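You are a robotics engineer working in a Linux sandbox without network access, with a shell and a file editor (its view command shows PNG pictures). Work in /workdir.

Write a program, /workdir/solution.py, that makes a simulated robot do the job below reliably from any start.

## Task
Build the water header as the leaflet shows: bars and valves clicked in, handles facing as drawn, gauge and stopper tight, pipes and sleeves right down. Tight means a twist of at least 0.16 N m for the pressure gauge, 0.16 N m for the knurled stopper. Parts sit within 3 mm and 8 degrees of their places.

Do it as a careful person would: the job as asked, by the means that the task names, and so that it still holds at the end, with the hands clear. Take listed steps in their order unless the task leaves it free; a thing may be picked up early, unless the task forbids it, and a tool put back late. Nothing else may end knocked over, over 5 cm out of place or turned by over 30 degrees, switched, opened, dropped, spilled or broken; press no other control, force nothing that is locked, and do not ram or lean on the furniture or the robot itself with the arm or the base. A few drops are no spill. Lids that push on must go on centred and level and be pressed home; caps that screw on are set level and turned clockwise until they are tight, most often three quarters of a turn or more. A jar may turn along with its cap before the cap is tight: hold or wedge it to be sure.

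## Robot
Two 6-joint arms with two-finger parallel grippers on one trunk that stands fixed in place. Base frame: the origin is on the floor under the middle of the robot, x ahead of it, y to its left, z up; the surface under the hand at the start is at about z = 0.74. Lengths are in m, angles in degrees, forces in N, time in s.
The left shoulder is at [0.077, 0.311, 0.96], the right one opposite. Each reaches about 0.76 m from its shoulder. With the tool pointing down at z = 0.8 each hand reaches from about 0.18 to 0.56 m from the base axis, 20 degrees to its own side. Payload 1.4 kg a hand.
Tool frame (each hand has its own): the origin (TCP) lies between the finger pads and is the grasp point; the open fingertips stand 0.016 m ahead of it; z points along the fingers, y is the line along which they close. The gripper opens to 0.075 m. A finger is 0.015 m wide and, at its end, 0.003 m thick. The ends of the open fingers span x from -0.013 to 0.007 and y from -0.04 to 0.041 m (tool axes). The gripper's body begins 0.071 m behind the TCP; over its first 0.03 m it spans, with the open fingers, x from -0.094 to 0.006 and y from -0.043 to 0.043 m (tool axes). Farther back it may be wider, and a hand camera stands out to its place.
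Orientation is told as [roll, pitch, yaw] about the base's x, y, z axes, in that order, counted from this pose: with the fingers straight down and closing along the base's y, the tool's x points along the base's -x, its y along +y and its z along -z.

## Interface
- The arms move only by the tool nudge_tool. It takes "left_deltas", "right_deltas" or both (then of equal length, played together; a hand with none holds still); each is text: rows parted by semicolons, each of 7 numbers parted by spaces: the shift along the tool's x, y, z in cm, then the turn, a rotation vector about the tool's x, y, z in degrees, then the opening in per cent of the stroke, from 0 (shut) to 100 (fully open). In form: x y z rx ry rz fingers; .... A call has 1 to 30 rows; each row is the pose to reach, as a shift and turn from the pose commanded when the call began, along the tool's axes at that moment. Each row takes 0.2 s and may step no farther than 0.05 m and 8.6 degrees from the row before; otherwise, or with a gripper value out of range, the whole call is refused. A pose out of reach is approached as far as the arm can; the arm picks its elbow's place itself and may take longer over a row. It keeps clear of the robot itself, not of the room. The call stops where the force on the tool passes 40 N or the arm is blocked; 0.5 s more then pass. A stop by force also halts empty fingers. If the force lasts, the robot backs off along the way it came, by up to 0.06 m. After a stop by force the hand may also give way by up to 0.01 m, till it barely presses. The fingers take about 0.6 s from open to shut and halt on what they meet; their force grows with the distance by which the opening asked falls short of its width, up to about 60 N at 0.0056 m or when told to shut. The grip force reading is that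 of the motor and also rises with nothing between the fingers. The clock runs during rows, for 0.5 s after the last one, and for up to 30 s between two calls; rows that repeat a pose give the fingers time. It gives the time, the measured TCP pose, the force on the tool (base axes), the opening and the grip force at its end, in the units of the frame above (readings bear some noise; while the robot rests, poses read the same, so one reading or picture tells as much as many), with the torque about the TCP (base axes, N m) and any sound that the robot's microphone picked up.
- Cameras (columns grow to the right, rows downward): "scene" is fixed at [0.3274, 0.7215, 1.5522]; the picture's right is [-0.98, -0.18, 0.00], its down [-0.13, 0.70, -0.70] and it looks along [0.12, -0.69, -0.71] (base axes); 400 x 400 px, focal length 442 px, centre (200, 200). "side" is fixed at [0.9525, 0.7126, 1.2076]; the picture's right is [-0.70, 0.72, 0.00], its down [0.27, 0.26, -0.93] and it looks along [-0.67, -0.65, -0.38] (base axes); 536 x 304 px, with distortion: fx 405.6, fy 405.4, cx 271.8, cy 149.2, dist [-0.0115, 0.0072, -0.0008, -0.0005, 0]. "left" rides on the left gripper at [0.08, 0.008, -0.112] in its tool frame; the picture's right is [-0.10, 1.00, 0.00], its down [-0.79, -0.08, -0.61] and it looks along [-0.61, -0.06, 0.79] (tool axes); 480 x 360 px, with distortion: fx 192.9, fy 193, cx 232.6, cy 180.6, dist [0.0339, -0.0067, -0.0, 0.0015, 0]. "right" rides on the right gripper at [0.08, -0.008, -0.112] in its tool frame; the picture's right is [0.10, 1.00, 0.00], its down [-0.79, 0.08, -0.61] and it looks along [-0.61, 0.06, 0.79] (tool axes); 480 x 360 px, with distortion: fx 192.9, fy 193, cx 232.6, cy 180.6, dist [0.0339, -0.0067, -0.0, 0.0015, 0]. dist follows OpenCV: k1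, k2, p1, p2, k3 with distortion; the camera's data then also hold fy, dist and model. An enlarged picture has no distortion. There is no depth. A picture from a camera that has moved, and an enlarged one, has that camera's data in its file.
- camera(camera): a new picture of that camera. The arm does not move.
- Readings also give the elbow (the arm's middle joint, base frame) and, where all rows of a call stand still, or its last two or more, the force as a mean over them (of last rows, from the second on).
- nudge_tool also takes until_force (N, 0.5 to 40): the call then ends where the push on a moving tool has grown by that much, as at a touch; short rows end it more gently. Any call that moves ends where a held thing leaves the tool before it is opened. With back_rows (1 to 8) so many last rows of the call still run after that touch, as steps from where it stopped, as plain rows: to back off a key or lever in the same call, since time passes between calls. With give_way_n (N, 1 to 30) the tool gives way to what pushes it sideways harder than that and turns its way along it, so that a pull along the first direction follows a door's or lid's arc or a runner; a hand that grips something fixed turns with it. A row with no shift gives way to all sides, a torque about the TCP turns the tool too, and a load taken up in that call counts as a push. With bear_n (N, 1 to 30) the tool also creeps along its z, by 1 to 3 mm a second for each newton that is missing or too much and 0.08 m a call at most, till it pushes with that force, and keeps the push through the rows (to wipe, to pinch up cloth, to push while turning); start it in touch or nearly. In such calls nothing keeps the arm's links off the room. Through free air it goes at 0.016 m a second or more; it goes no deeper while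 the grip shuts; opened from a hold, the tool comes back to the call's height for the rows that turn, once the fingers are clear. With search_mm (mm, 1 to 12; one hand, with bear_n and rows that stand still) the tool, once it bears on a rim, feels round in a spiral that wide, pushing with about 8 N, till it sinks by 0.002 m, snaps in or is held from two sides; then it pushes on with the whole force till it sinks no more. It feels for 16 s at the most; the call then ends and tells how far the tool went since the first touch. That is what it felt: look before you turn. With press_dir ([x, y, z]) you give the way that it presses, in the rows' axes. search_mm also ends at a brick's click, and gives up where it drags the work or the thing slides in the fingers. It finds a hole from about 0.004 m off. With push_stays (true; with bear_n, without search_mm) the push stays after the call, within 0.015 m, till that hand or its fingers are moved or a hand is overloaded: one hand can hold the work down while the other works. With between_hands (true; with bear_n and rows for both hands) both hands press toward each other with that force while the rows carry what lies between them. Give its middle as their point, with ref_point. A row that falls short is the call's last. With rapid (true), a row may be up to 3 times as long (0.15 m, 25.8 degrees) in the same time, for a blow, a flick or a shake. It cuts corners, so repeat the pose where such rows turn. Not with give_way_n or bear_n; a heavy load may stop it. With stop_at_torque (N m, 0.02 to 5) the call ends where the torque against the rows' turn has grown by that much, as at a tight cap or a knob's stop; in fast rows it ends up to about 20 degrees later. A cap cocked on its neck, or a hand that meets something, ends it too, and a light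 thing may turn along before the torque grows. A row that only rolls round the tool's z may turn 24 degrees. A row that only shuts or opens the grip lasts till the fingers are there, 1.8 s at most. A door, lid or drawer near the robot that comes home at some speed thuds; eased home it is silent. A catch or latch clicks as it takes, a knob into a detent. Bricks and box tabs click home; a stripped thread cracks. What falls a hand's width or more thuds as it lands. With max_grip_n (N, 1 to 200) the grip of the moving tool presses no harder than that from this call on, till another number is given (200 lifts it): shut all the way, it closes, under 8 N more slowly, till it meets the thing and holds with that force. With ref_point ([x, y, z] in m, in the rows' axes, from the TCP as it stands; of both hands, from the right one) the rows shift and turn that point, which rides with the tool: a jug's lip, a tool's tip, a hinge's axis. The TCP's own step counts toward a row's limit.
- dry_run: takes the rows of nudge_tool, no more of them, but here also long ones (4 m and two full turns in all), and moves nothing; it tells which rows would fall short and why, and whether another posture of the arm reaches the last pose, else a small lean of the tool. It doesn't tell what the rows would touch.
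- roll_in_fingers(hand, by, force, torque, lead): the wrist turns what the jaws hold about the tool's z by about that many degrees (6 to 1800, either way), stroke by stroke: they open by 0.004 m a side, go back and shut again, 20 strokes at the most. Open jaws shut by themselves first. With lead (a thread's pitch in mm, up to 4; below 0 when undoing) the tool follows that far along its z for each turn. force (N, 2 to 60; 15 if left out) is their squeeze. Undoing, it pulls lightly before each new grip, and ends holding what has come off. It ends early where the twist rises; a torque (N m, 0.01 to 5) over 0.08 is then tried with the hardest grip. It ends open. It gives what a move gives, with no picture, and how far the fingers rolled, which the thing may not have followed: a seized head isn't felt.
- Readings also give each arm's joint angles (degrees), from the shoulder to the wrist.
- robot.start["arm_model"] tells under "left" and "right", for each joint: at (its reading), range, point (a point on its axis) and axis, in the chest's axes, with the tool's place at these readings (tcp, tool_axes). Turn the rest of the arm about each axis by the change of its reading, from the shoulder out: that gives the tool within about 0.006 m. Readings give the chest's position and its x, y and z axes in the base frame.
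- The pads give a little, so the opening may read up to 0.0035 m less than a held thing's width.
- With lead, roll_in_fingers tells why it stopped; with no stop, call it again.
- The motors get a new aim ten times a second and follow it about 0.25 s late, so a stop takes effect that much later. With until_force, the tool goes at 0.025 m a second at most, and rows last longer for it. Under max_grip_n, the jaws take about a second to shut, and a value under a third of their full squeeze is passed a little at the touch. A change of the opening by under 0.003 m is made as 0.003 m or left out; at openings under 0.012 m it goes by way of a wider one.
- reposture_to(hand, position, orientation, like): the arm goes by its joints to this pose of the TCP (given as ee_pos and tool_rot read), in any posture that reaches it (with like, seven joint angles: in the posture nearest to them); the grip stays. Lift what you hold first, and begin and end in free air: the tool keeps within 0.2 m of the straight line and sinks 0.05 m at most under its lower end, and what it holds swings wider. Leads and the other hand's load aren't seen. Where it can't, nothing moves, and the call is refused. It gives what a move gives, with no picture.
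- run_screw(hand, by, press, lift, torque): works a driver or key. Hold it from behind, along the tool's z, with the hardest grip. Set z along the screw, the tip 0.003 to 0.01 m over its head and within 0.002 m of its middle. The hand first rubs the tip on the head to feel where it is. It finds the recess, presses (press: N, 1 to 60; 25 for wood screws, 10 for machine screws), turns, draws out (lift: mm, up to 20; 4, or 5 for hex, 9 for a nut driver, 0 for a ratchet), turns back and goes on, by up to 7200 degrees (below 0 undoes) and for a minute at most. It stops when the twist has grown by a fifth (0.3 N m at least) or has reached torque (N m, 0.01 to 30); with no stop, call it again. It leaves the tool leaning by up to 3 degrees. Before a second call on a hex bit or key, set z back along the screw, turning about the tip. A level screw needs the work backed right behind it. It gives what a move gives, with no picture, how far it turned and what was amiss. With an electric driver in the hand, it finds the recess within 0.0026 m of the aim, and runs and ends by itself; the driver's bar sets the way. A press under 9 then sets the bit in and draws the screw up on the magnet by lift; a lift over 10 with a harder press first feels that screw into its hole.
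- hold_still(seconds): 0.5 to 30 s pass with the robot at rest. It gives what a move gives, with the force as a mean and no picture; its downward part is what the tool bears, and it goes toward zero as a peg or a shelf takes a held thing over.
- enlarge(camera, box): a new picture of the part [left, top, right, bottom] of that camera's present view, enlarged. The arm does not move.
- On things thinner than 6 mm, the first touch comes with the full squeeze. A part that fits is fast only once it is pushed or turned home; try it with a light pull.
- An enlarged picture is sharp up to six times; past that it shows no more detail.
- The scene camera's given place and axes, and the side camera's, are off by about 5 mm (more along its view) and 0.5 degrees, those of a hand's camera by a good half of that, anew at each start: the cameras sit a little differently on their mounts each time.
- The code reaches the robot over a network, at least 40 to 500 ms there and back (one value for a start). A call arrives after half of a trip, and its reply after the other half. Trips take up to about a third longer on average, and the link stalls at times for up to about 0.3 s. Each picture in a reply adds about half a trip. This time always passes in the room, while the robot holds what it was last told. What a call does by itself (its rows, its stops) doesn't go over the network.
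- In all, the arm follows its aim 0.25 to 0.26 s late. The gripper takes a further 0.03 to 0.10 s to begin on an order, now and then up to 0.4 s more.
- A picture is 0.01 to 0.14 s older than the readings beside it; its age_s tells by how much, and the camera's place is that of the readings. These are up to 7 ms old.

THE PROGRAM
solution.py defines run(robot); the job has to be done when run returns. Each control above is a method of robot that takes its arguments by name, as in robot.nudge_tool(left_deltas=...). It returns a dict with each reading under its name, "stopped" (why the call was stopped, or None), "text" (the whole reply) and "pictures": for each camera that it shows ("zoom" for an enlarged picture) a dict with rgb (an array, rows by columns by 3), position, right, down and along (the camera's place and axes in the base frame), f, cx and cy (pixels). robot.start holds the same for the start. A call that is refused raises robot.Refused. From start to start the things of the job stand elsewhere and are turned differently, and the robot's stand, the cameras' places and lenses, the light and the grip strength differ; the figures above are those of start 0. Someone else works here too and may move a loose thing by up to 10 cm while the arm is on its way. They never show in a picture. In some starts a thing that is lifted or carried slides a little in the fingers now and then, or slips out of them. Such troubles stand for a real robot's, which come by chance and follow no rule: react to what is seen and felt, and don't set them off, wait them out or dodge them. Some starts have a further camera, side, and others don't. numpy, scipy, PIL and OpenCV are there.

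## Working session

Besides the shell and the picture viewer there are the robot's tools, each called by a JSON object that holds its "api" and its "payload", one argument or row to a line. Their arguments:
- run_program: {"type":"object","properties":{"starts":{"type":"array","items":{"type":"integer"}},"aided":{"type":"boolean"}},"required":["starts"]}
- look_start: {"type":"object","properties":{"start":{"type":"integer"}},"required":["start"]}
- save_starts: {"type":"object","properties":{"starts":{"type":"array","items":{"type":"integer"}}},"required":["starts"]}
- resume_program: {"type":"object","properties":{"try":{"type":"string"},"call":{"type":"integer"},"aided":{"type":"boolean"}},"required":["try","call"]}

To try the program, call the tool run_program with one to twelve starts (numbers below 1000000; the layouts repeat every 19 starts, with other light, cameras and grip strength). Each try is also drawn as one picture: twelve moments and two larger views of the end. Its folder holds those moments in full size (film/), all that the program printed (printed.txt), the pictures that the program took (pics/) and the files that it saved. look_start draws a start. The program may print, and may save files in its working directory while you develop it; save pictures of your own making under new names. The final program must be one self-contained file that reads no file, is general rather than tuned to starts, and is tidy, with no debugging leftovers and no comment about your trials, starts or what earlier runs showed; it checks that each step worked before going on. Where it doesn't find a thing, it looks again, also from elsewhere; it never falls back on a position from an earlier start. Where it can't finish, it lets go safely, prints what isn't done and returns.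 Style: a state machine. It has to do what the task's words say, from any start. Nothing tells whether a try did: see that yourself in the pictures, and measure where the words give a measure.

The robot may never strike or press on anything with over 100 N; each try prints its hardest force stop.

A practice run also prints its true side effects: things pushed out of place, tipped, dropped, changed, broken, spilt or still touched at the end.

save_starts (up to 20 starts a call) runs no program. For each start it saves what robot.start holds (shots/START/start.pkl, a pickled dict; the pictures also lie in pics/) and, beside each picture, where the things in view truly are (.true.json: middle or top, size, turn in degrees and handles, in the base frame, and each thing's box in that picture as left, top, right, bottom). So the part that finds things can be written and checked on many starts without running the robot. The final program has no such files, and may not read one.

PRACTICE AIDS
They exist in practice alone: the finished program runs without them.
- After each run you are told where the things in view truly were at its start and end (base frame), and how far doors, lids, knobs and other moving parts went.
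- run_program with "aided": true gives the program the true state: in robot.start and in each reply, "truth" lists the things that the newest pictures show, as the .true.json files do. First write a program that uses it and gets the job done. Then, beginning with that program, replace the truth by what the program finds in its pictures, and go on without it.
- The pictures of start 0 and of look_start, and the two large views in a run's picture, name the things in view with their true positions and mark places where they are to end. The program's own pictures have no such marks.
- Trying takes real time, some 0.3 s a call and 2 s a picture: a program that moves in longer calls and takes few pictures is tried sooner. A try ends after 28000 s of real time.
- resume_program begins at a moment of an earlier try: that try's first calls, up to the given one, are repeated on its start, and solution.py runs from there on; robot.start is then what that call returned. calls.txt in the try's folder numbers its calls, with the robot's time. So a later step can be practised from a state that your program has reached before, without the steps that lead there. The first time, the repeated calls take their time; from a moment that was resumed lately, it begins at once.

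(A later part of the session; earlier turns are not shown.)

```bash
cd /workdir && cat src/45_cell.py
```

```text
# ---------------------------------------------------------------- moving and looking

class Setback(Exception):
    """A step went wrong in a way that a new attempt may mend."""


class Cell:
    """The robot's two arms, and what is known of the things round them."""

    def __init__(self, robot):
        self.robot = robot
        self.arms = [Arm(hand, robot.start) for hand in HANDS]
        self.bench = Body("bench", BENCH_TOP, pose(BENCH_Z * Z))
        self.things = [self.bench, Body("trunk", TRUNK, pose())]
        self.stopped, self.text, self.clicked = None, "", False

    def other(self, arm):
        return self.arms[arm is self.arms[0]]

    def obstacles(self, arm, without=(), with_other=True):
        bodies = [b for b in self.things if b is not arm.held and b not in without]
        return Scene(bodies + (self.other(arm).bodies if with_other else []))

    # ---- moving

    def call(self, control, **arguments):
        reply = getattr(self.robot, control)(**arguments)
        for arm in self.arms:
            arm.read(reply)
        self.stopped, self.text = reply["stopped"], reply["text"]
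        self.clicked |= any(line.startswith("heard") and "snap" in line for line in self.text.splitlines())

    def command(self, arm, poses, **options):
        """Plays commanded poses. After a stop the arm's aim isn't known."""
        poses = arm.paced(poses)
        for start in range(0, len(poses), 30):
            part = poses[start:start + 30]
            self.call("nudge_tool", **{arm.hand + "_deltas": arm.rows(part)}, **options)
            arm.sent = part[-1]
            if self.stopped or "out of reach" in self.text:
                arm.sent, arm.astray = arm.reading, True
                self.stopped = self.stopped or "out of reach"
                return

    def strive(self, arm, aims, **options):
        """Plays aims for the joints."""
        self.command(arm, tool_frame(arm.hand, np.clip(aims, LOWEST - 2 * DEG * np.eye(6)[2], HIGHEST)), **options)

    def follow(self, arm, path, free=True, **options):
        """Moves along a path of joint readings; free tells that nothing is touched at its end."""
        aims, start = arm.aims(path), arm.q
        self.strive(arm, np.vstack([aims, aims[-1]]), **options)
        if free and not self.stopped:
            arm.learn_lag(aims[-1], start if len(path) < 4 else path[-4])

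    def glide(self, arm, *frames, step=12 * MM, **options):
        """Moves the true hand in straight lines through frames."""
        path, last = [], arm.frame
        for frame in frames:
            gap = difference(frame, last)
            count = int(max(norm(gap[:3]), 0.2 * norm(gap[3:])) / step) + 1
            path.extend(blend(last, frame, np.arange(1, count + 1) / count))
            last = frame
        self.follow(arm, arm.model.joints(np.array(path)), **options)

    def tap(self, arm, step):
        """Moves sticking joints by small steps: a short pulse breaks each one loose."""
        def pulse(angles):
            return TAP_GAIN * (np.maximum(angles, 0) / DEG) ** 0.75 * DEG

        way, start, rest = np.sign(step), arm.q, arm.rest()
        cells = (step > 0).astype(int), np.arange(6)
        peak = rest + way * (arm.sticking[cells] + pulse(abs(step)))
        rows = [peak, rest + step]
        if step[0]:
            peak[0] = rest[0] + step[0] + way[0] * arm.sticking[cells][0]
            rows[1:1] = [np.r_[peak[0], rows[1][1:]]] * 2
        self.strive(arm, np.array(rows))
        gone = way * (arm.q - start)
        lack = 0.4 * (pulse(abs(step)) - pulse(gone)) + 0.05 * DEG * (gone < 0.3 * abs(step))
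        arm.sticking[cells] += abs(way) * np.clip(lack, -0.25 * DEG, 0.25 * DEG)
        slip = (arm.q - start) * (1 - abs(way)) * [0, 1, 1, 1, 0.5, 0.5]
        arm.lag -= np.clip(slip, -0.3 * DEG, 0.3 * DEG) * (abs(slip) > 0.1 * DEG)

    def steer(self, arm, spot, target, weights, tolerance, sinking=False, taps=8):
        """Taps until a frame that rides on the tool is at a target, or will land on it; tells if it is."""
        for left in range(taps, -1, -1):
            error, slope, _ = arm.miss(spot, target, sinking)
            if norm(error * weights) < tolerance or not left:
                return norm(error * weights) < tolerance
            self.tap(arm, arm.correction(error * weights, slope * weights, (0, 3, 4, 5) + (() if sinking else (1,))))

    def swing(self, arm, angle):
        """Lowers or raises the hand by the shoulder alone, which leaves the other joints stuck where they are."""
        reach = max(abs(angle) + DRAG[1], arm.sticking[int(angle > 0), 1] + 0.9 * DEG)
        aim = arm.rest() + np.sign(angle) * reach * np.eye(6)[1]
        self.strive(arm, np.array([aim, aim]))

    def shove(self, arm, frame, force):
        """Aims the joints so far beyond a frame of the hand that its load is pushed down with a force for a moment.

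        A little force aside is added where the soft wrist would else be bent too far.
        """
        q = arm.model.joints(frame)
        bends = arm.levers(q, inverse(arm.grasp)[:3, 3]) * force / STIFFNESS[:, None]
        forces = np.vstack([share * circle(24) - Z for share in np.arange(0, 0.45, 0.05)])
        strains = forces @ bends.T
        strain = strains[(np.maximum(abs(strains[:, 3:]).max(1), 7 * DEG) + DEG * norm(forces[:, :2])).argmin()]
        rest = q + arm.lag.mean(0)
        peak = rest + strain + DRAG * np.clip(strain / (2 * DEG), -1, 1)
        self.strive(arm, np.array([(rest + peak) / 2, peak, peak, peak, rest]))

    def relax(self, arm):
        self.strive(arm, np.array([arm.rest()] * 2))

    def grip(self, arm, opening, force=200):
        arm.opening = opening
        self.command(arm, [arm.sent], max_grip_n=force)

    def regain_aim(self, arm):
        """Gives the arm an absolute aim where it stands."""
        aim = arm.reading
        angles = Rotation.from_matrix(aim[:3, :3] @ DOWN).as_euler("xyz", degrees=True)
        with suppress(self.robot.Refused):
            self.call("reposture_to", hand=arm.hand, position=aim[:3, 3].tolist(), orientation=angles.tolist())
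            arm.sent, arm.astray = aim, False

    def travel(self, arm, frame):
        """Moves the hand to a frame by a way that keeps clear of everything."""
        if arm.astray:
            self.regain_aim(arm)
        path = Router(arm, self.obstacles(arm)).route(arm.q, arm.model.joints(frame))
        if path is None:
            raise Setback("no free way for the %s arm" % arm.hand)
        self.follow(arm, path)
        if self.stopped:
            raise Setback("the %s arm was stopped on its way" % arm.hand)

    def park(self, arm):
        side = np.sign(SHOULDER[arm.hand][1])
        frame = leaning(np.array([0.27, side * 0.44, 1.0]), side * 25 * DEG, 0.0)
        if norm(difference(frame, arm.frame)[:3]) > 0.04:
            self.travel(arm, frame)

    def park_both(self):
        """Parks both arms; if the first is hemmed in, the second makes way."""
        with suppress(Setback):
            self.park(self.arms[0])
        for arm in reversed(self.arms):
            self.park(arm)

    # ---- looking

    def viewpoint(self, arm, point, through, eyes, span):
        """A frame of the hand whose camera sees a point from another side than some eyes, through nothing but some bodies."""
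        count, scene = 4000, self.obstacles(arm)
        frames = leaning(0 * Z, RNG.uniform(-np.pi, np.pi, count), RNG.uniform(0, 88, count) * DEG)
        frames = frames @ pose(axes=turn(np.outer(RNG.normal(size=count) * 35 * DEG, Z)))
        rays = unit(np.c_[RNG.uniform(-0.35, -0.15, count), RNG.uniform(-0.3, 0.3, count), np.ones(count)])
        rays, ranges = (frames[:, :3, :3] @ rays[..., None])[..., 0], RNG.uniform(*span, count)
        frames = shifted(frames, point - rays * ranges[:, None] - carry(frames, arm.camera[:3, 3]))
        q = arm.model.joints(frames)
        costs = ranges / 0.15 + 0.3 * abs(q[:, 4:]).sum(1)
        for eye in eyes:
            costs += 3 / len(eyes) * (1 - abs(np.cross(rays, unit((point - eye) * [1, 1, 0]))[:, 2]))
        order = np.argsort(costs)
        order = order[slack(q[order]) > 8 * DEG][:200]
        screens = self.obstacles(arm, through)
        for i in order[clearances(arm, frames[order], STROKE, scene) > 0.025]:
            eye = point - rays[i] * ranges[i]
            depths = screens.cast(eye, unit(point + 6 * MM * np.vstack([np.eye(3), -np.eye(3)]) - eye))[0]
            if (depths > ranges[i] - 0.02).sum() > 4:
                return frames[i]
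        return None

    def snap(self, arm, box=None):
        if box is None:
            picture = self.robot.camera(camera=arm.hand)["pictures"][arm.hand]
        else:
            picture = self.robot.enlarge(camera=arm.hand, box=box)["pictures"]["zoom"]
        view = View(picture, arm.palm)
        if box is None:
            arm.lens = view
        view.arm, view.width, view.q = arm, arm.width, joint_angles(arm.hand, view.frame @ inverse(CAMERA[arm.hand]))
        self.recall(view)
        bodies = arm.bodies[:3] + ([arm.held] if arm.held else []) + self.other(arm).bodies
        view.hidden = view.mask([points for body in bodies for points in body.corners()], int(view.f / 45))
        return view

    @staticmethod
    def recall(view):
        """Thinks of an arm as standing where it stood for a view."""
        arm = view.arm
        arm.width = view.width
        arm.take(view.q)
        view.frame = arm.frame @ arm.camera
        view.adapt(arm.tint)

    def fit(self, views, searches=1, wanted=None):
        """Fits the hands and the things to views, and keeps what is learnt."""
        before = [(arm.palm.middle, arm.frame) for arm in self.arms]
        for arm in self.arms:
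            arm.model.loosen(0.3)
            arm.palm.cov = arm.model.doubt(arm.q)
        for view in views:
            view.frame = view.arm.frame @ view.arm.camera
        bodies = self.things + [body for arm in self.arms for body in arm.bodies]
        fit = Fit(views, bodies, self.things if wanted is None else wanted).run(searches).commit()
        for arm, (middle, frame) in zip(self.arms, before):
            if arm.palm in fit.slots:
                if arm.held:
                    arm.hold(arm.held)
                arm.model.learn(arm.q, np.r_[arm.palm.middle - middle, difference(arm.frame, frame)[3:]], arm.palm.cov)
                arm.arrange(arm.model.frame(arm.q))
        return fit

    def zoom(self, arm, points):
        """An enlarged picture of some points, or a plain one if they aren't in view."""
        lens = copy(arm.lens)
        lens.frame = arm.frame @ arm.camera
        return self.snap(arm, lens.box_round(points))

    def look(self, arm, searches=1):
        view = self.snap(arm)
        self.fit([view], searches)
        return view

    def calibrate_camera(self, arm, views):
        """Finds where the camera sits on the hand, from views of the fingers at several openings."""
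        mount = Body("camera", CAMERA_BOX, CAMERA[arm.hand] @ pose(-CAMERA_BOX.middle), doubt(3, 4.5, 0.25, 0.25))
        for searches in (2, 0):
            for view in views:
                fingers = [Body("finger", FINGERS[side], pose(side * view.width / 2 * Y)) for side in (-1, 1)]
                view.mount, view.frame = mount, mount.frame @ pose(CAMERA_BOX.middle)
                Fit([view], fingers + [Body("palm", PALM, pose())]).run(searches).commit()
                mount.cov = mount.cov * 1.5
                searches = 0
        arm.camera = view.frame
        return min(finger.support for finger in fingers)
```

```bash
cd /workdir && cat src/60_skills.py
```

```text
# ---------------------------------------------------------------- handling parts

class Hands(Chart):
    """Takes parts, sets them down, and fits them into their seats."""

    HOVER = 11 * MM
    TIGHT = 0.23

    def track(self, arms, part, points, spreads):
        """Finds a part anew in enlarged pictures; it is sought farther afield if it doesn't show well."""
        views, frame, holders = [self.zoom(arm, points) for arm in arms], part.frame, [a for a in arms if a.held is part]
        for scale, searches in ((1, 1), (3, 2)):
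            part.loosen(*np.multiply(spreads, scale))
            self.fit(views, searches)
            if part.support > 0.5:
                break
        if part.support < 0.3:
            part.frame = frame
            for arm in holders:
                arm.hold(part)
            raise Setback("the %s doesn't show where it should" % part.name)

    def post(self, arm, point, through, eyes=(), span=(0.17, 0.36)):
        """Has a hand's camera look at a point, from another side than some eyes."""
        frame = self.viewpoint(arm, point, through, eyes, span)
        if frame is None:
            raise Setback("the %s hand finds no place to look from" % arm.hand)
        self.travel(arm, frame)
        return self.look(arm, 2)

    def inspect(self, part):
        """Looks at a doubtful part from close by, and finds anew what lies there."""
        arm, point, views, eyes = self.arms[int(part.middle[1] < 0)], part.middle, [], []
        self.park(self.other(arm))
        self.things.remove(part)
        self.things.append(Body("unknown", UNKNOWN, pose(point)))
        for _ in range(3):
            with suppress(Setback):
                views.append(self.post(arm, point, self.things[-1:], eyes, (0.15, 0.26)))
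                views.append(self.zoom(arm, self.things[-1].surround(25 * MM)))
                eyes.append(arm.eye)
        self.things.pop()
        known = len(self.things)
        self.find_parts(views, point[:2] + [[-0.05], [0.05]])
        for body in self.things[known:]:
            body.inspected = True
        self.views += views

    # ---- taking and leaving

    def check_hold(self, move):
        if move.arm.width < move.width - 6 * MM:
            move.arm.let_go()
            raise Setback("the %s has slipped from the hand" % move.part.name)

    def approach(self, move):
        """Brings the open fingers round a part."""
        arm, part = move.arm, move.part
        part.put(move.start)
        self.grip(arm, move.opening)
        self.travel(arm, part.frame @ move.grip @ pose(-BACK_OFF * Z))
        for body in self.things:
            if body.name == "tray":
                body.loosen(2, 0.01, 0.01, 0.7)
        lean = 0.7 if part.frame[2, 2] > 0.99 else 2
        part.loosen(3, 0.7, lean, 3)
        self.look(arm, 2)
        self.track([arm], part, part.surround(12 * MM), (1, 0.3, lean / 2, 1))
        if norm(difference(part.frame, move.start)[:3]) > 15 * MM:
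            raise Setback("the %s has moved" % part.name)
        self.glide(arm, part.frame @ move.grip, step=8 * MM, free=False)
        self.track([arm], part, part.surround(12 * MM), (0.5, 0.2, 0.3, 0.5))
        self.steer(arm, pose(), part.frame @ move.grip, np.array([0.7, 0.7, 1, 0.01, 0.01, 0.01]), 1.2 * MM, taps=4)

    def clasp(self, move, squeeze):
        """Shuts the fingers on a part, which centres it between the pads."""
        arm, part = move.arm, move.part
        self.grip(arm, 0, squeeze)
        self.command(arm, [arm.sent])
        if abs(arm.width + 1.5 * MM - move.width) > 3.5 * MM:
            self.release(move)
            raise Setback("the fingers didn't close on the %s as they should" % part.name)
        offset = difference(inverse(part.frame @ move.grip) @ arm.frame, pose())
        part.put(arm.frame @ inverse(move.grip @ twist_pose(offset * [1, 0, 1, 0, 1, 0])))
        arm.hold(part)
        part.cov = doubt(0.7, 0.7, 1, 1)

    def lift(self, move):
        arm, part = move.arm, move.part
        arm.weight = KINDS[part.name].weight
        self.glide(arm, shifted(arm.frame, 14 * MM * Z), shifted(arm.frame, LIFT * Z), step=8 * MM)
        self.check_hold(move)
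        self.track([arm], part, part.surround(12 * MM), (1, 1, 1.5, 1.5))

    def unclasp(self, move):
        move.arm.weight = 0
        self.relax(move.arm)
        self.grip(move.arm, move.opening)
        move.arm.let_go()

    def release(self, move):
        self.unclasp(move)
        self.glide(move.arm, move.arm.frame @ pose(-BACK_OFF * Z))

    def carry_to(self, move, frame):
        """Brings a held part to a frame, and sees how it lies in the fingers there."""
        arm, part = move.arm, move.part
        self.travel(arm, frame @ arm.grasp)
        self.check_hold(move)
        part.loosen(1, 1, 1.5, 1.5)
        self.look(arm)
        self.track([arm], part, part.surround(12 * MM), (0.7, 0.7, 1, 1))

    def lower(self, move, frame):
        """Lowers a held part onto the bench at a frame, and leaves it there."""
        arm = move.arm
        self.glide(arm, shifted(frame, 8 * MM * Z) @ arm.grasp)
        arm.weight = 0
        self.glide(arm, shifted(frame, -5 * MM * Z) @ arm.grasp, step=4 * MM, free=False)
        self.release(move)

    def set_down(self, move):
        part = move.part
        self.carry_to(move, shifted(move.end, LIFT * Z))
        self.lower(move, move.end)
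        part.put(shifted(move.stand, (part.frame - move.end)[:3, 3] * [1, 1, 0]))
        part.cov = doubt(4, 0.3, 0.5 if move.stand[2, 2] > 0.9 else 3, 4)
        self.look(move.arm, 2)
        self.track([move.arm], part, part.surround(20 * MM), (1, 0.1, 0.2, 1))
        part.inspected = True

    # ---- seats

    @staticmethod
    def scope(seat, part):
        """The points that a picture should hold while a part goes into its seat."""
        if part.shape.size > 0.05:
            return part.surround(10 * MM)
        return np.vstack([carry(seat.sunk(0), 0.025 * np.vstack([np.eye(3), -np.eye(3)])), part.middle])

    def post_watcher(self, move, seat):
        """Has the free hand's camera look at a seat from the side."""
        self.post(self.other(move.arm), seat.sunk(0)[:3, 3], (move.part, seat.carrier), [move.arm.eye])
        self.watch(seat, move.part, (1, 1, 1, 1))

    def watch(self, seat, part, spreads=(0.3, 0.3, 0.3, 0.2)):
        seat.carrier.loosen(0.1, 0.02, 0.1, 0.02)
        self.track(self.arms, part, self.scope(seat, part), spreads)

    def line_up(self, arm, seat):
        """Steers a held part until lowering the shoulder will take it into the mouth of its seat."""
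        part, fitting = arm.held, seat.fitting
        weights = np.r_[1, 1, 1, fitting.levers]
        self.glide(arm, seat.target(part, -self.HOVER) @ arm.grasp, step=6 * MM)
        self.watch(seat, part, (0.7, 0.7, 1, 0.5))
        for _ in range(6):
            if seat.depth(part) > -3 * MM:
                self.swing(arm, -0.6 * DEG)
            elif self.steer(arm, inverse(arm.grasp), seat.target(part, 0), weights, fitting.play, True, 0):
                return
            else:
                self.steer(arm, inverse(arm.grasp), seat.target(part, 0), weights, 0.9 * fitting.play, True, 4)
            self.watch(seat, part)

    def enter(self, move, seat):
        """Takes a held part into the mouth of its seat."""
        arm, part, fitting = move.arm, move.part, seat.fitting
        seat.carrier.loosen(0.7, 0.3, 0.7, 0.2)
        self.carry_to(move, seat.sunk(-0.03) @ spun(seat.spin(move.end)))
        self.post_watcher(move, seat)
        for _ in range(6):
            self.line_up(arm, seat)
            self.swing(arm, arm.miss(inverse(arm.grasp), seat.target(part, 8 * MM), True)[2])
            self.watch(seat, part, (0.5, 1, 1, 0.5))
            if fitting.pushes and not seat.entered(part) and seat.aside(part) < fitting.play + MM:
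                self.push(arm, seat, 8 * MM, fitting.pushes[0])
            if seat.entered(part):
                return
            self.glide(arm, shifted(arm.frame, (max(seat.depth(part), 0) + 0.025) * Z), step=7 * MM)
            self.check_hold(move)
        raise Setback("the %s doesn't go into its seat" % part.name)

    def push(self, arm, seat, depth, force):
        """Pushes a held part toward a depth in its seat."""
        arm.weight = 0
        self.shove(arm, seat.target(arm.held, depth) @ arm.grasp, force)
        self.watch(seat, arm.held, (0.7, 2, 1, 0.5))

    def press_home(self, move, seat):
        """Pushes harder and harder until a part is home; tells whether it was heard to click."""
        for force in seat.fitting.pushes:
            self.push(move.arm, seat, seat.fitting.depth, force)
            if (self.clicked or seat.fast) and seat.filled:
                break
        return self.clicked or seat.fitting is BARB

    def slide_on(self, move, seat):
        """Takes a loose ring well onto its pipe, from where it slides down by itself."""
        arm, part = move.arm, move.part
        self.glide(arm, shifted(arm.frame, -max(15 * MM - seat.depth(part), 4 * MM) * Z), step=4 * MM, free=False)
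        return True

    def sweep(self, move, seat):
        """The least and the most spin about a seat's axis that the hand can reach from where it is."""
        arm, angles = move.arm, np.arange(-20, 21) * 6 * DEG
        frames = turned(arm.frame, np.outer(angles, seat.home[:3, 2]), seat.home[:3, 3])
        room = clearances(arm, frames, move.opening, self.obstacles(arm, [move.part]))
        blocked = np.nonzero((slack(arm.model.joints(frames)) < 7 * DEG) | (room < min(5 * MM, room[20] - MM)))[0]
        ends = np.max(blocked[blocked < 20] + 1, initial=0), np.min(blocked[blocked > 20] - 1, initial=40)
        return angles[list(ends)] + self.hand_spin(move, seat, arm.frame)

    def circle_to(self, move, seat, spin, frame, force):
        """Takes the hand round a seat's axis to a spin, as if it began at a frame, and pushes down on the way."""
        arm = move.arm
        angle = spin - self.hand_spin(move, seat, frame)
        angles = np.linspace(0, angle, int(abs(angle) / (6.5 * DEG)) + 2)[1:]
        path = arm.model.joints(turned(frame, np.outer(angles, seat.home[:3, 2]), seat.home[:3, 3]))
        aims = arm.aims(path) + arm.strain(path, -force * Z, np.zeros(3))
        self.strive(arm, np.vstack([aims, aims[-1]]))

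    @staticmethod
    def hand_spin(move, seat, frame):
        """The spin of a hand's frame about a seat, counted near to the one at which the move ends."""
        planned = seat.spin(move.end)
        return planned + wrap(seat.spin(frame @ inverse(move.grip)) - planned)

    def stroke(self, move, seat, start, end, squeeze):
        """Goes open to one spin, shuts with a force if there is one and turns to another; gives the twist felt there."""
        arm = move.arm
        centred = seat.sunk(seat.fitting.depth - 1.5 * MM) @ spun(self.hand_spin(move, seat, arm.frame)) @ move.grip
        self.circle_to(move, seat, start, centred, 0)
        if squeeze:
            self.grip(arm, 0, squeeze)
            if arm.width < move.width - 6 * MM:
                raise Setback("the %s is no longer between the fingers" % move.part.name)
        self.circle_to(move, seat, end, arm.frame, 3 * bool(squeeze))
        twist = arm.torque[2]
        if squeeze:
            self.unclasp(move)
        return twist

    def screw_home(self, move, seat):
        """Turns a part in with a grip that slips once it is down, and then with harder ones until it is tight."""
        arm, part = move.arm, move.part
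        low, high = self.sweep(move, seat)
        if high - low < 25 * DEG:
            raise Setback("there is no room to turn the %s" % part.name)
        self.circle_to(move, seat, low, arm.frame, 3)
        self.unclasp(move)
        part.frame, near = seat.target(part, seat.fitting.depth - 1.5 * MM), min(low + 30 * DEG, high)
        gentle = squeeze = 0.38 / move.width
        idle, tight = self.stroke(move, seat, near, low, 0), 0
        for _ in range(int(5 * 2 * np.pi / (high - low)) + 8):
            twist = self.stroke(move, seat, high if squeeze == gentle else near, low, squeeze) - idle
            tight = tight + 1 if twist > self.TIGHT else 0
            if tight == 2:
                return True
            squeeze = gentle if twist < 0.08 else min(squeeze * (1.05 if tight else 1.35), 2.6 * gentle)
        return False

    def examine(self, seat):
        """Finds how a part that has been let go sits, from new sides if need be; tells whether it is in its seat."""
        part = seat.part
        guesses = [part.frame] if seat.depth(part) > seat.fitting.depth - MM else [seat.target(part, seat.fitting.depth), part.frame]
        points = carry(np.array(guesses), part.shape.hull).reshape(-1, 3)
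        for attempt in range(4):
            if attempt:
                arm = self.arms[attempt % 2]
                self.post(arm, carry(guesses[0], part.shape.middle), (part, seat.carrier), [self.other(arm).eye])
            views = [self.zoom(arm, np.vstack([points + 12 * MM, points - 12 * MM])) for arm in self.arms]
            for guess in guesses:
                part.frame, part.cov = guess, doubt(0.7, 1.5, 1.5, 3)
                self.fit(views, 2)
                if part.support > 0.45 and part.seen > 0.06:
                    return seat.entered(part)
        return False
```

```bash
cd /workdir && cat src/70_job.py; cat debug.py; cat exp/r2.py exp/x2.py
```

```text
# ---------------------------------------------------------------- the job

State = Enum("State", "CALIBRATE SURVEY CHOOSE INSPECT PICK SET_DOWN ENTER FASTEN CHECK RECOVER REVIEW FINISH DONE")

# Poses of the left hand (x, y, z, azimuth, tilt) from which its camera sees all of its side; the right hand mirrors them.
SURVEY = np.array([(0.40, 0.10, 1.00, -15, 10), (0.27, 0.13, 1.00, -25, 2), (0.52, 0.12, 0.98, -20, 25),
                   (0.42, 0.30, 1.00, 0, 10), (0.40, 0.42, 0.97, -60, 25), (0.27, 0.36, 1.00, 0, 2),
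                   (0.42, 0.17, 0.97, 50, 25), (0.43, 0.44, 1.00, 8, 10), (0.54, 0.36, 0.98, 5, 25)])


class Job(Hands):
    """The state machine: each state is a method that gives the next state."""

    MOST_SETBACKS, MOST_FAILURES = 30, 8

    def __init__(self, robot):
        super().__init__(robot)
        self.state, self.seats, self.seat, self.move, self.suspect = State.CALIBRATE, [], None, None, None
        self.shunned, self.surveys, self.reviews, self.setbacks = [], 0, 0, 0

    def step(self):
        try:
            self.state = getattr(self, "on_" + self.state.name.lower())()
        except (Setback, self.robot.Refused) as setback:
            print("setback:", setback)
            self.note_failure()
            self.state = State.RECOVER if self.setbacks < self.MOST_SETBACKS else State.FINISH

    def note_failure(self):
        """Counts a failure against the seat, and shuns the pose of the hand at which it came about."""
        self.setbacks += 1
        if self.seat and self.state is not State.RECOVER:
            self.seat.failures += 1
        if self.state in (State.PICK, State.SET_DOWN, State.ENTER, State.FASTEN):
            frame = self.move.start if self.state is State.PICK else self.move.end
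            self.shunned.append((self.move.arm, frame @ self.move.grip))

    @property
    def loose(self):
        seated = [seat.part for seat in self.seats]
        return [body for body in self.things if body.name in KINDS and body not in seated]

    @staticmethod
    def doubtful(part):
        """Whether a small part needs a closer look, as it is lying or showed poorly."""
        return part.shape.size < 0.05 and not part.inspected and (part.frame[2, 2] < 0.9 or part.quality < 0.2)

    def visit(self, arm, stop):
        """Takes a picture from a pose of the survey, if the hand can get there."""
        x, y, z, azimuth, tilt = stop
        side = np.sign(SHOULDER[arm.hand][1])
        frame = leaning(np.array([x, side * y, z]), side * azimuth * DEG, tilt * DEG)
        if slack(arm.model.joints(frame)) < DEG or clearances(arm, frame[None], arm.opening, self.obstacles(arm))[0] < 0.02:
            return []
        self.travel(arm, frame)
        return [self.snap(arm)]

    def plan(self, seat):
        """The cheapest first move for a seat; None if no part can be brought there."""
        if seat.part:
            return Planner(self, seat.part, self.shunned).regrip(seat)
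        moves = []
        for part in sorted(self.loose, key=lambda part: (part.frame[2, 2] < 0.9, -part.quality)):
            if part.name == seat.name and not any(move.cost < 5 for move in moves):
                moves += filter(None, [Planner(self, part, self.shunned).move(seat)])
        return min(moves, key=lambda move: move.cost, default=None)

    def vacate(self, seat):
        """Forgets the part in a seat, with all that it carried."""
        seat.part, seat.done, seat.fast = None, False, False
        for other in self.seats:
            if other.base is seat:
                self.vacate(other)

    # ---- the states

    def on_calibrate(self):
        """Finds where the cameras sit on the hands, the colour of the light, and the board."""
        firsts = []
        for arm in self.arms:
            views = self.visit(arm, SURVEY[5]) + self.visit(arm, SURVEY[1]) + self.visit(arm, SURVEY[0])
            fingers = []
            for opening in (0.035, STROKE):
                self.grip(arm, opening)
                fingers.append(self.snap(arm, [130, 100, 340, 258]))
            self.calibrate_camera(arm, fingers)
            self.learn_tint(arm, views)
            firsts.append(views[-1])
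            self.park(arm)
        with self.recalling(firsts):
            self.find_board(firsts)
        self.seats = leaflet(self.board)
        return State.SURVEY

    def on_survey(self):
        """Charts all loose things anew."""
        stops = SURVEY + bool(self.surveys) * RNG.uniform(-1, 1, SURVEY.shape) * [0.03, 0.04, 0.02, 15, 2]
        self.surveys, tours = self.surveys + 1, []
        self.park_both()
        for arm in self.arms:
            self.grip(arm, STROKE)
            tours.append([view for stop in stops for view in self.visit(arm, stop)])
            self.park(arm)
        views = [view for pair in zip_longest(*tours) for view in pair if view]
        loose = self.loose
        self.things = [body for body in self.things if body not in loose and body.name not in ("tray", "leaflet")]
        self.review(views[:14], 2)
        self.find_furniture(views)
        self.review(views, 2)
        self.find_parts(views + self.views, self.region())
        return State.CHOOSE

    def on_choose(self):
        """Chooses the next seat in the leaflet's order, a part for it, and the part's first move."""
        waiting = [seat for seat in self.seats if not seat.done and seat.ready and seat.failures < self.MOST_FAILURES]
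        if not waiting:
            return State.REVIEW
        waiting = [seat for seat in waiting if seat.stage == waiting[0].stage]
        strays = [part for part in self.loose if part.shape.size < 0.05
                  and within(carry(inverse(self.board.frame), part.middle), BOARD_SPAN)]
        options = chain(((None, Planner(self, part, self.shunned).move(None)) for part in strays),
                        ((seat, self.plan(seat)) for seat in waiting))
        self.seat, self.move = next((option for option in options if option[1]), (None, None))
        parts = [self.move.part] if self.move else [part for part in self.loose if part.name == waiting[0].name]
        self.suspect = next(filter(self.doubtful, parts), None)
        if self.suspect:
            return State.INSPECT
        if self.move:
            return State.PICK
        waiting[0].failures += 2
        return State.SURVEY

    def on_inspect(self):
        self.inspect(self.suspect)
        return State.CHOOSE

    def on_pick(self):
        move, seat = self.move, self.seat
        self.park(self.other(move.arm))
        self.views = []
        self.approach(move)
        self.clasp(move, KINDS[move.part.name].squeeze)
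        self.clicked = False
        if seat and seat.part:
            self.post_watcher(move, seat)
            return State.FASTEN
        self.lift(move)
        return State.ENTER if move.stand is None else State.SET_DOWN

    def on_set_down(self):
        self.set_down(self.move)
        return State.CHOOSE

    def on_enter(self):
        self.enter(self.move, self.seat)
        self.seat.part = self.move.part
        self.seat.part.inspected = True
        return State.FASTEN

    def on_fasten(self):
        fasten = {THREAD: self.screw_home, SLIDE: self.slide_on}.get(self.seat.fitting, self.press_home)
        self.seat.fast |= fasten(self.move, self.seat)
        self.release(self.move)
        return State.CHECK

    def on_check(self):
        seat, self.move = self.seat, None
        if not self.examine(seat):
            self.vacate(seat)
            raise Setback("the %s isn't in its seat" % seat.name)
        seat.done = seat.fast and seat.filled
        seat.failures += not seat.done
        return State.CHOOSE

    def on_recover(self):
        """Empties the hands: a part that is in its seat stays there, any other is put on the bench."""
        move, seat = self.move, self.seat
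        seated = bool(move and seat and seat.part)
        if move and move.arm.held:
            self.command(move.arm, [move.arm.sent] * 3)
            with suppress(Setback):
                self.check_hold(move)
        if move and move.arm.held and not seated:
            with suppress(Setback):
                self.park(self.other(move.arm))
            move = Planner(self, move.part, []).retreat(move)
            self.travel(move.arm, shifted(move.end, LIFT * Z) @ move.arm.grasp)
            self.lower(move, move.end)
        elif move and (move.arm.held or seated):
            self.release(move)
        self.move = None
        if seated:
            return State.CHECK
        return State.SURVEY if self.seats else State.CALIBRATE

    def on_review(self):
        """Looks the whole header over; a seat that seems amiss is checked from close by."""
        self.reviews += 1
        taken = [seat for seat in self.seats if seat.done]
        if self.reviews > 3 or not taken:
            return State.FINISH
        parts, middle = [seat.part for seat in taken], carry(self.board.frame, 0.09 * Z)
        self.park_both()
        for arm in self.arms:
            self.post(arm, middle, parts, [self.other(arm).eye], (0.25, 0.36))
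        for part in parts:
            part.loosen(0.5, 0.7, 0.7, 1.5 * (part.shape.size < 0.05))
        self.fit([self.zoom(arm, [part.middle for part in parts]) for arm in self.arms])
        for self.seat in taken:
            if not self.seat.filled or (self.seat.part.seen > 0.05 and self.seat.part.support < 0.3):
                return State.CHECK
        return State.FINISH

    def on_finish(self):
        """Lets go of anything still held where it rests, takes the hands away, and tells what isn't done."""
        for arm in self.arms:
            with suppress(Setback, self.robot.Refused):
                if arm.held:
                    self.glide(arm, shifted(arm.frame, (BENCH_Z - arm.held.middle[2]) * Z), step=5 * MM, until_force=12)
                    self.release(self.move)
                self.park(arm)
        undone = [seat.name for seat in self.seats if not seat.done] if self.seats else ["everything"]
        print("not done: " + ", ".join(undone) if undone else "the header is built")
        return State.DONE


def run(robot):
    job = Job(robot)
    while job.state is not State.DONE:
        job.step()
# ---- development only
import pickle, time, os, traceback
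np.set_printoptions(precision=2,suppress=True,linewidth=200)
class DBG: calls=0; t0=time.time(); fits=0; simt=0; pics=True; truth=None; file=None
def log(*a):
    if DBG.file is None: DBG.file=open('log.txt','a')
    print('[%d %.0fs r%.0f]'%(DBG.calls,DBG.simt,time.time()-DBG.t0),*a,file=DBG.file,flush=True)
def fmt(d): return '%s mm %s deg'%((d[:3]/MM).round(1),(d[3:]/DEG).round(1))
def desc(T):
    z=T[:3,2]; return 'at %s az %.0f tilt %.0f'%((T[:3,3]/MM).round(1),np.arctan2(z[1],z[0])/DEG,np.arccos(np.clip(-z[2],-1,1))/DEG)
class Proxy:
    def __init__(s,r): s.r=r; s.start=r.start; s.Refused=r.Refused; DBG.truth=r.start.get('truth'); s.last=r.start
    def __getattr__(s,n):
        f=getattr(s.r,n)
        def g(**k):
            DBG.calls+=1
            r=f(**k); DBG.simt=r.get('time_s',DBG.simt)
            if 'truth' in r: DBG.truth=r['truth']
            if n not in('camera','enlarge'):
                s.last=r; h=k.get('hand') or ('left' if 'left_deltas' in k else 'right')
                extra=[l for l in r['text'].split('\n') if l and not l.startswith(('left_','right_','chest','time_s','truth','stops so far')) and 'joints allow' not in l]
                o={a:b for a,b in k.items() if 'deltas' not in a and a not in('position','orientation','hand')}
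                if set(o)-{'max_grip_n'} or (extra and n!='reposture_to') or DBG.verbose: log('   call',n,h,o,'F',r[h+'_ft_force'],'w',r[h+'_gripper_width'],'|',' / '.join(extra)[:500])
            return r
        return g
DBG.verbose=False
def overlay(view,outline,k=1,text=''):
    im=cv2.resize(np.clip(view.rgb[...,::-1],0,255).astype('u1'),None,fx=k,fy=k,interpolation=cv2.INTER_CUBIC)
    for p,s in zip((outline.pixels+.5)*k-.5,getattr(outline,'share',np.ones(len(outline.points)))):
        cv2.circle(im,(int(p[0]*16),int(p[1]*16)),10,(0,255,0) if s>.4 else (255,0,255),-1,cv2.LINE_AA,4)
    cv2.putText(im,text,(3,12),0,.42,(255,255,0)); return im
_fit=Cell.fit
def _dfit(self,views,*a,**k):
    T=[x.frame for x in self.arms]; t=time.time(); f=_fit(self,views,*a,**k); out=[]
    for i,(view,o) in enumerate(zip(views,f.outlines)):
        if DBG.pics:
            os.makedirs('fit',exist_ok=True); cv2.imwrite('fit/%04d_%d.jpg'%(DBG.calls,i),overlay(view,o,1,''))
        out.append('%.2f/%d'%((o.share*o.length).sum()/(o.length.sum()+1e-9),len(o.points)))
    if DBG.fitlog: log('   fit',*[x.hand[0]+' '+fmt(difference(x.frame,t0))+(' held %.2f'%x.held.support if x.held else '') for x,t0 in zip(self.arms,T) if x.palm in f.slots],'sup',*out,'%.1fs'%(time.time()-t))
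    return f
Cell.fit=_dfit
def _named():
    out={}
    for n,v in list(globals().items()):
        if isinstance(v,(Shape,type,Fitting)) and not n.startswith('_'): out[n]=v
        elif isinstance(v,dict) and n.isupper(): out.update({(n,k):x for k,x in v.items() if isinstance(x,Shape) and not isinstance(k,Shape)})
        elif isinstance(v,list) and n.isupper(): out.update({(n,k):x for k,x in enumerate(v) if isinstance(x,Shape)})
    out.update({('State',s.name):s for s in State})
    return out
def checkpoint(obj,name):
    ids={id(v):k for k,v in _named().items()}
    class P(pickle.Pickler):
        def reducer_override(s,o):
            if isinstance(o,View): return View.__new__,(View,),{k:v for k,v in o.__dict__.items() if k not in('rgb','blurred','hidden') or (o in obj.views and k!='blurred')}|{'blurred':{}}
            return NotImplemented
        def persistent_id(s,o): return 'robot' if isinstance(o,Proxy) else ids.get(id(o))
    os.makedirs('ck',exist_ok=True)
    P(open('ck/%04d_%s.pkl'%(DBG.calls,name),'wb')).dump((obj,DBG.calls))
def restore(f,robot=None):
    names=_named()
    class U(pickle.Unpickler):
        def persistent_load(s,k): return robot if k=='robot' else names[k]
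    obj,DBG.calls=U(open(f,'rb')).load(); return obj
_strive=Cell.strive
def _dstrive(self,arm,aims,**k):
    q=arm.q; lag=arm.lag.copy(); dr=arm.droop(q); import sys; who=sys._getframe(1).f_code.co_name; _strive(self,arm,aims,**k)
    with open('trace.pkl','ab') as f: pickle.dump(dict(n=DBG.calls,who=who,hand=arm.hand,aims=np.array(aims),q0=q,q1=arm.q,lag=lag,stick=arm.sticking.copy(),droop=dr,F=arm.force,T=arm.torque,stop=self.stopped,held=arm.held and arm.held.name,text=[l for l in self.text.split('\n') if l and not l.startswith(('left_','right_','chest','truth','stops so far'))]),f)
Cell.strive=_dstrive
_tap=Cell.tap
def _dtap(self,arm,step):
    q=arm.q; _tap(self,arm,step)
    if DBG.taps: log('     tap',step/DEG,'got',(arm.q-q)/DEG)
Cell.tap=_dtap
DBG.taps=False; DBG.fitlog=False; DBG.stop=None; DBG.resume=None; DBG.hook=None
def where(b): return '%s(%s t%.0f)'%(b.name,' '.join('%.0f'%x for x in b.middle/MM),angle_between(b.frame[:3,2],Z)/DEG)
def rel(seat,part):
    d=difference(inverse(seat.sunk(0))@part.frame,inverse(seat.sunk(0))@seat.target(part,0))
    return 'xy %.1f %.1f depth %.1f rot %.1f %.1f %.1f'%(d[0]/MM,d[1]/MM,-d[2]/MM,*d[3:]/DEG)
def wrap_(cls,name,after):
    f=getattr(cls,name)
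    def g(self,*a,**k):
        r=f(self,*a,**k); after(self,r,*a,**k); return r
    setattr(cls,name,g)
_track=Hands.track
def _dtrack(self,arms,part,points,spreads):
    F=part.frame; G=part.holder is not None and [a for a in self.arms if a.held][0].grasp
    try: return _track(self,arms,part,points,spreads)
    finally:
        a=[a for a in self.arms if a.held is part]
        if len(arms)==1 or not getattr(self,'seat',None): log('  track',part.name,'sup %.2f seen %.0f'%(part.support,part.seen/MM),('in hand '+fmt(difference(inverse(a[0].grasp),inverse(self.move.grip)))) if a else fmt(difference(part.frame,F)))
        else:
            land=''
            if a and self.seat.depth(part)<-.002: e=a[0].miss(inverse(a[0].grasp),self.seat.target(part,0),True)[0]; land='land %.2f %.2f'%(-e[0]/MM,-e[1]/MM)
            log('  watch sup %.2f/%.2f'%(part.support,self.seat.carrier.support),rel(self.seat,part),land)
Hands.track=_dtrack
wrap_(Hands,'clasp',lambda s,r,m,q:log('  clasp width %.1f want %.1f'%(m.arm.width/MM,m.width/MM)))
wrap_(Hands,'approach',lambda s,r,m:log('  approach off',fmt(difference(m.arm.frame,m.part.frame@m.grip)),'part moved',fmt(difference(m.part.frame,m.start))))
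wrap_(Cell,'shove',lambda s,r,a,f,F:log('  shove',F,'stop',s.stopped))
wrap_(Cell,'swing',lambda s,r,a,x:log('  swing %.1f'%(x/DEG),'F',a.force))
wrap_(Chart,'find_parts',lambda s,r,*a:log('  parts',' '.join(where(b)+'%.0f'%(100*b.quality) for b in s.loose),'MISSING',s.missing()))
wrap_(Hands,'stroke',lambda s,r,m,seat,a,b,q:log('  stroke %.0f deg grip %.0f twist %.2f'%((a-b)/DEG,q,r)))
wrap_(Hands,'examine',lambda s,r,seat:log('  examine',r,seat.name,'sup %.2f seen %.0f'%(seat.part.support,seat.part.seen/MM),rel(seat,seat.part),'filled',seat.filled))
_nf=Job.note_failure
def _dnf(self):
    import sys; log('*** SETBACK',sys.exc_info()[1]); _nf(self)
Job.note_failure=_dnf
_step=Job.step
def _dstep(self):
    s=self.state
    if s.name in('SURVEY','CHOOSE','ENTER','FASTEN','CHECK','RECOVER','INSPECT','REVIEW','SET_DOWN'): checkpoint(self,s.name)
    if s.name=='PICK':
        m=self.move; log('PICK',where(m.part),m.arm.hand,'cost %.1f w%.0f'%(m.cost,m.width/MM),desc(m.start@m.grip),'->',desc(m.end@m.grip),'seat' if m.stand is None else 'bench')
    elif s.name=='INSPECT': log('INSPECT',where(self.suspect),'q %.2f'%self.suspect.quality)
    else: log(s.name)
    _step(self)
Job.step=_dstep
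def run(robot):
    robot=Proxy(robot)
    job=restore(DBG.resume,robot) if DBG.resume else Job(robot)
    try:
        if DBG.hook and DBG.hook(job): return
        while job.state is not State.DONE and not (DBG.stop and DBG.stop(job)): job.step()
        checkpoint(job,'END')
    except Exception: log(traceback.format_exc()); raise
    finally: log('END done',[s.name for s in job.seats if s.done].__len__(),'of 19')
DBG.stop=lambda j: j.setbacks>=4 or time.time()-DBG.t0>4200
DBG.resume='/workdir/runs/040_start40/ck/0262_ENTER.pkl'
def hook(j):
    _l=Hands.line_up; n=[0]
    def l(s,*a):
        n[0]+=1
        if n[0]==3: raise Setback('enough')
        _l(s,*a)
    Hands.line_up=l; j.step(); return True
DBG.hook=hook
```

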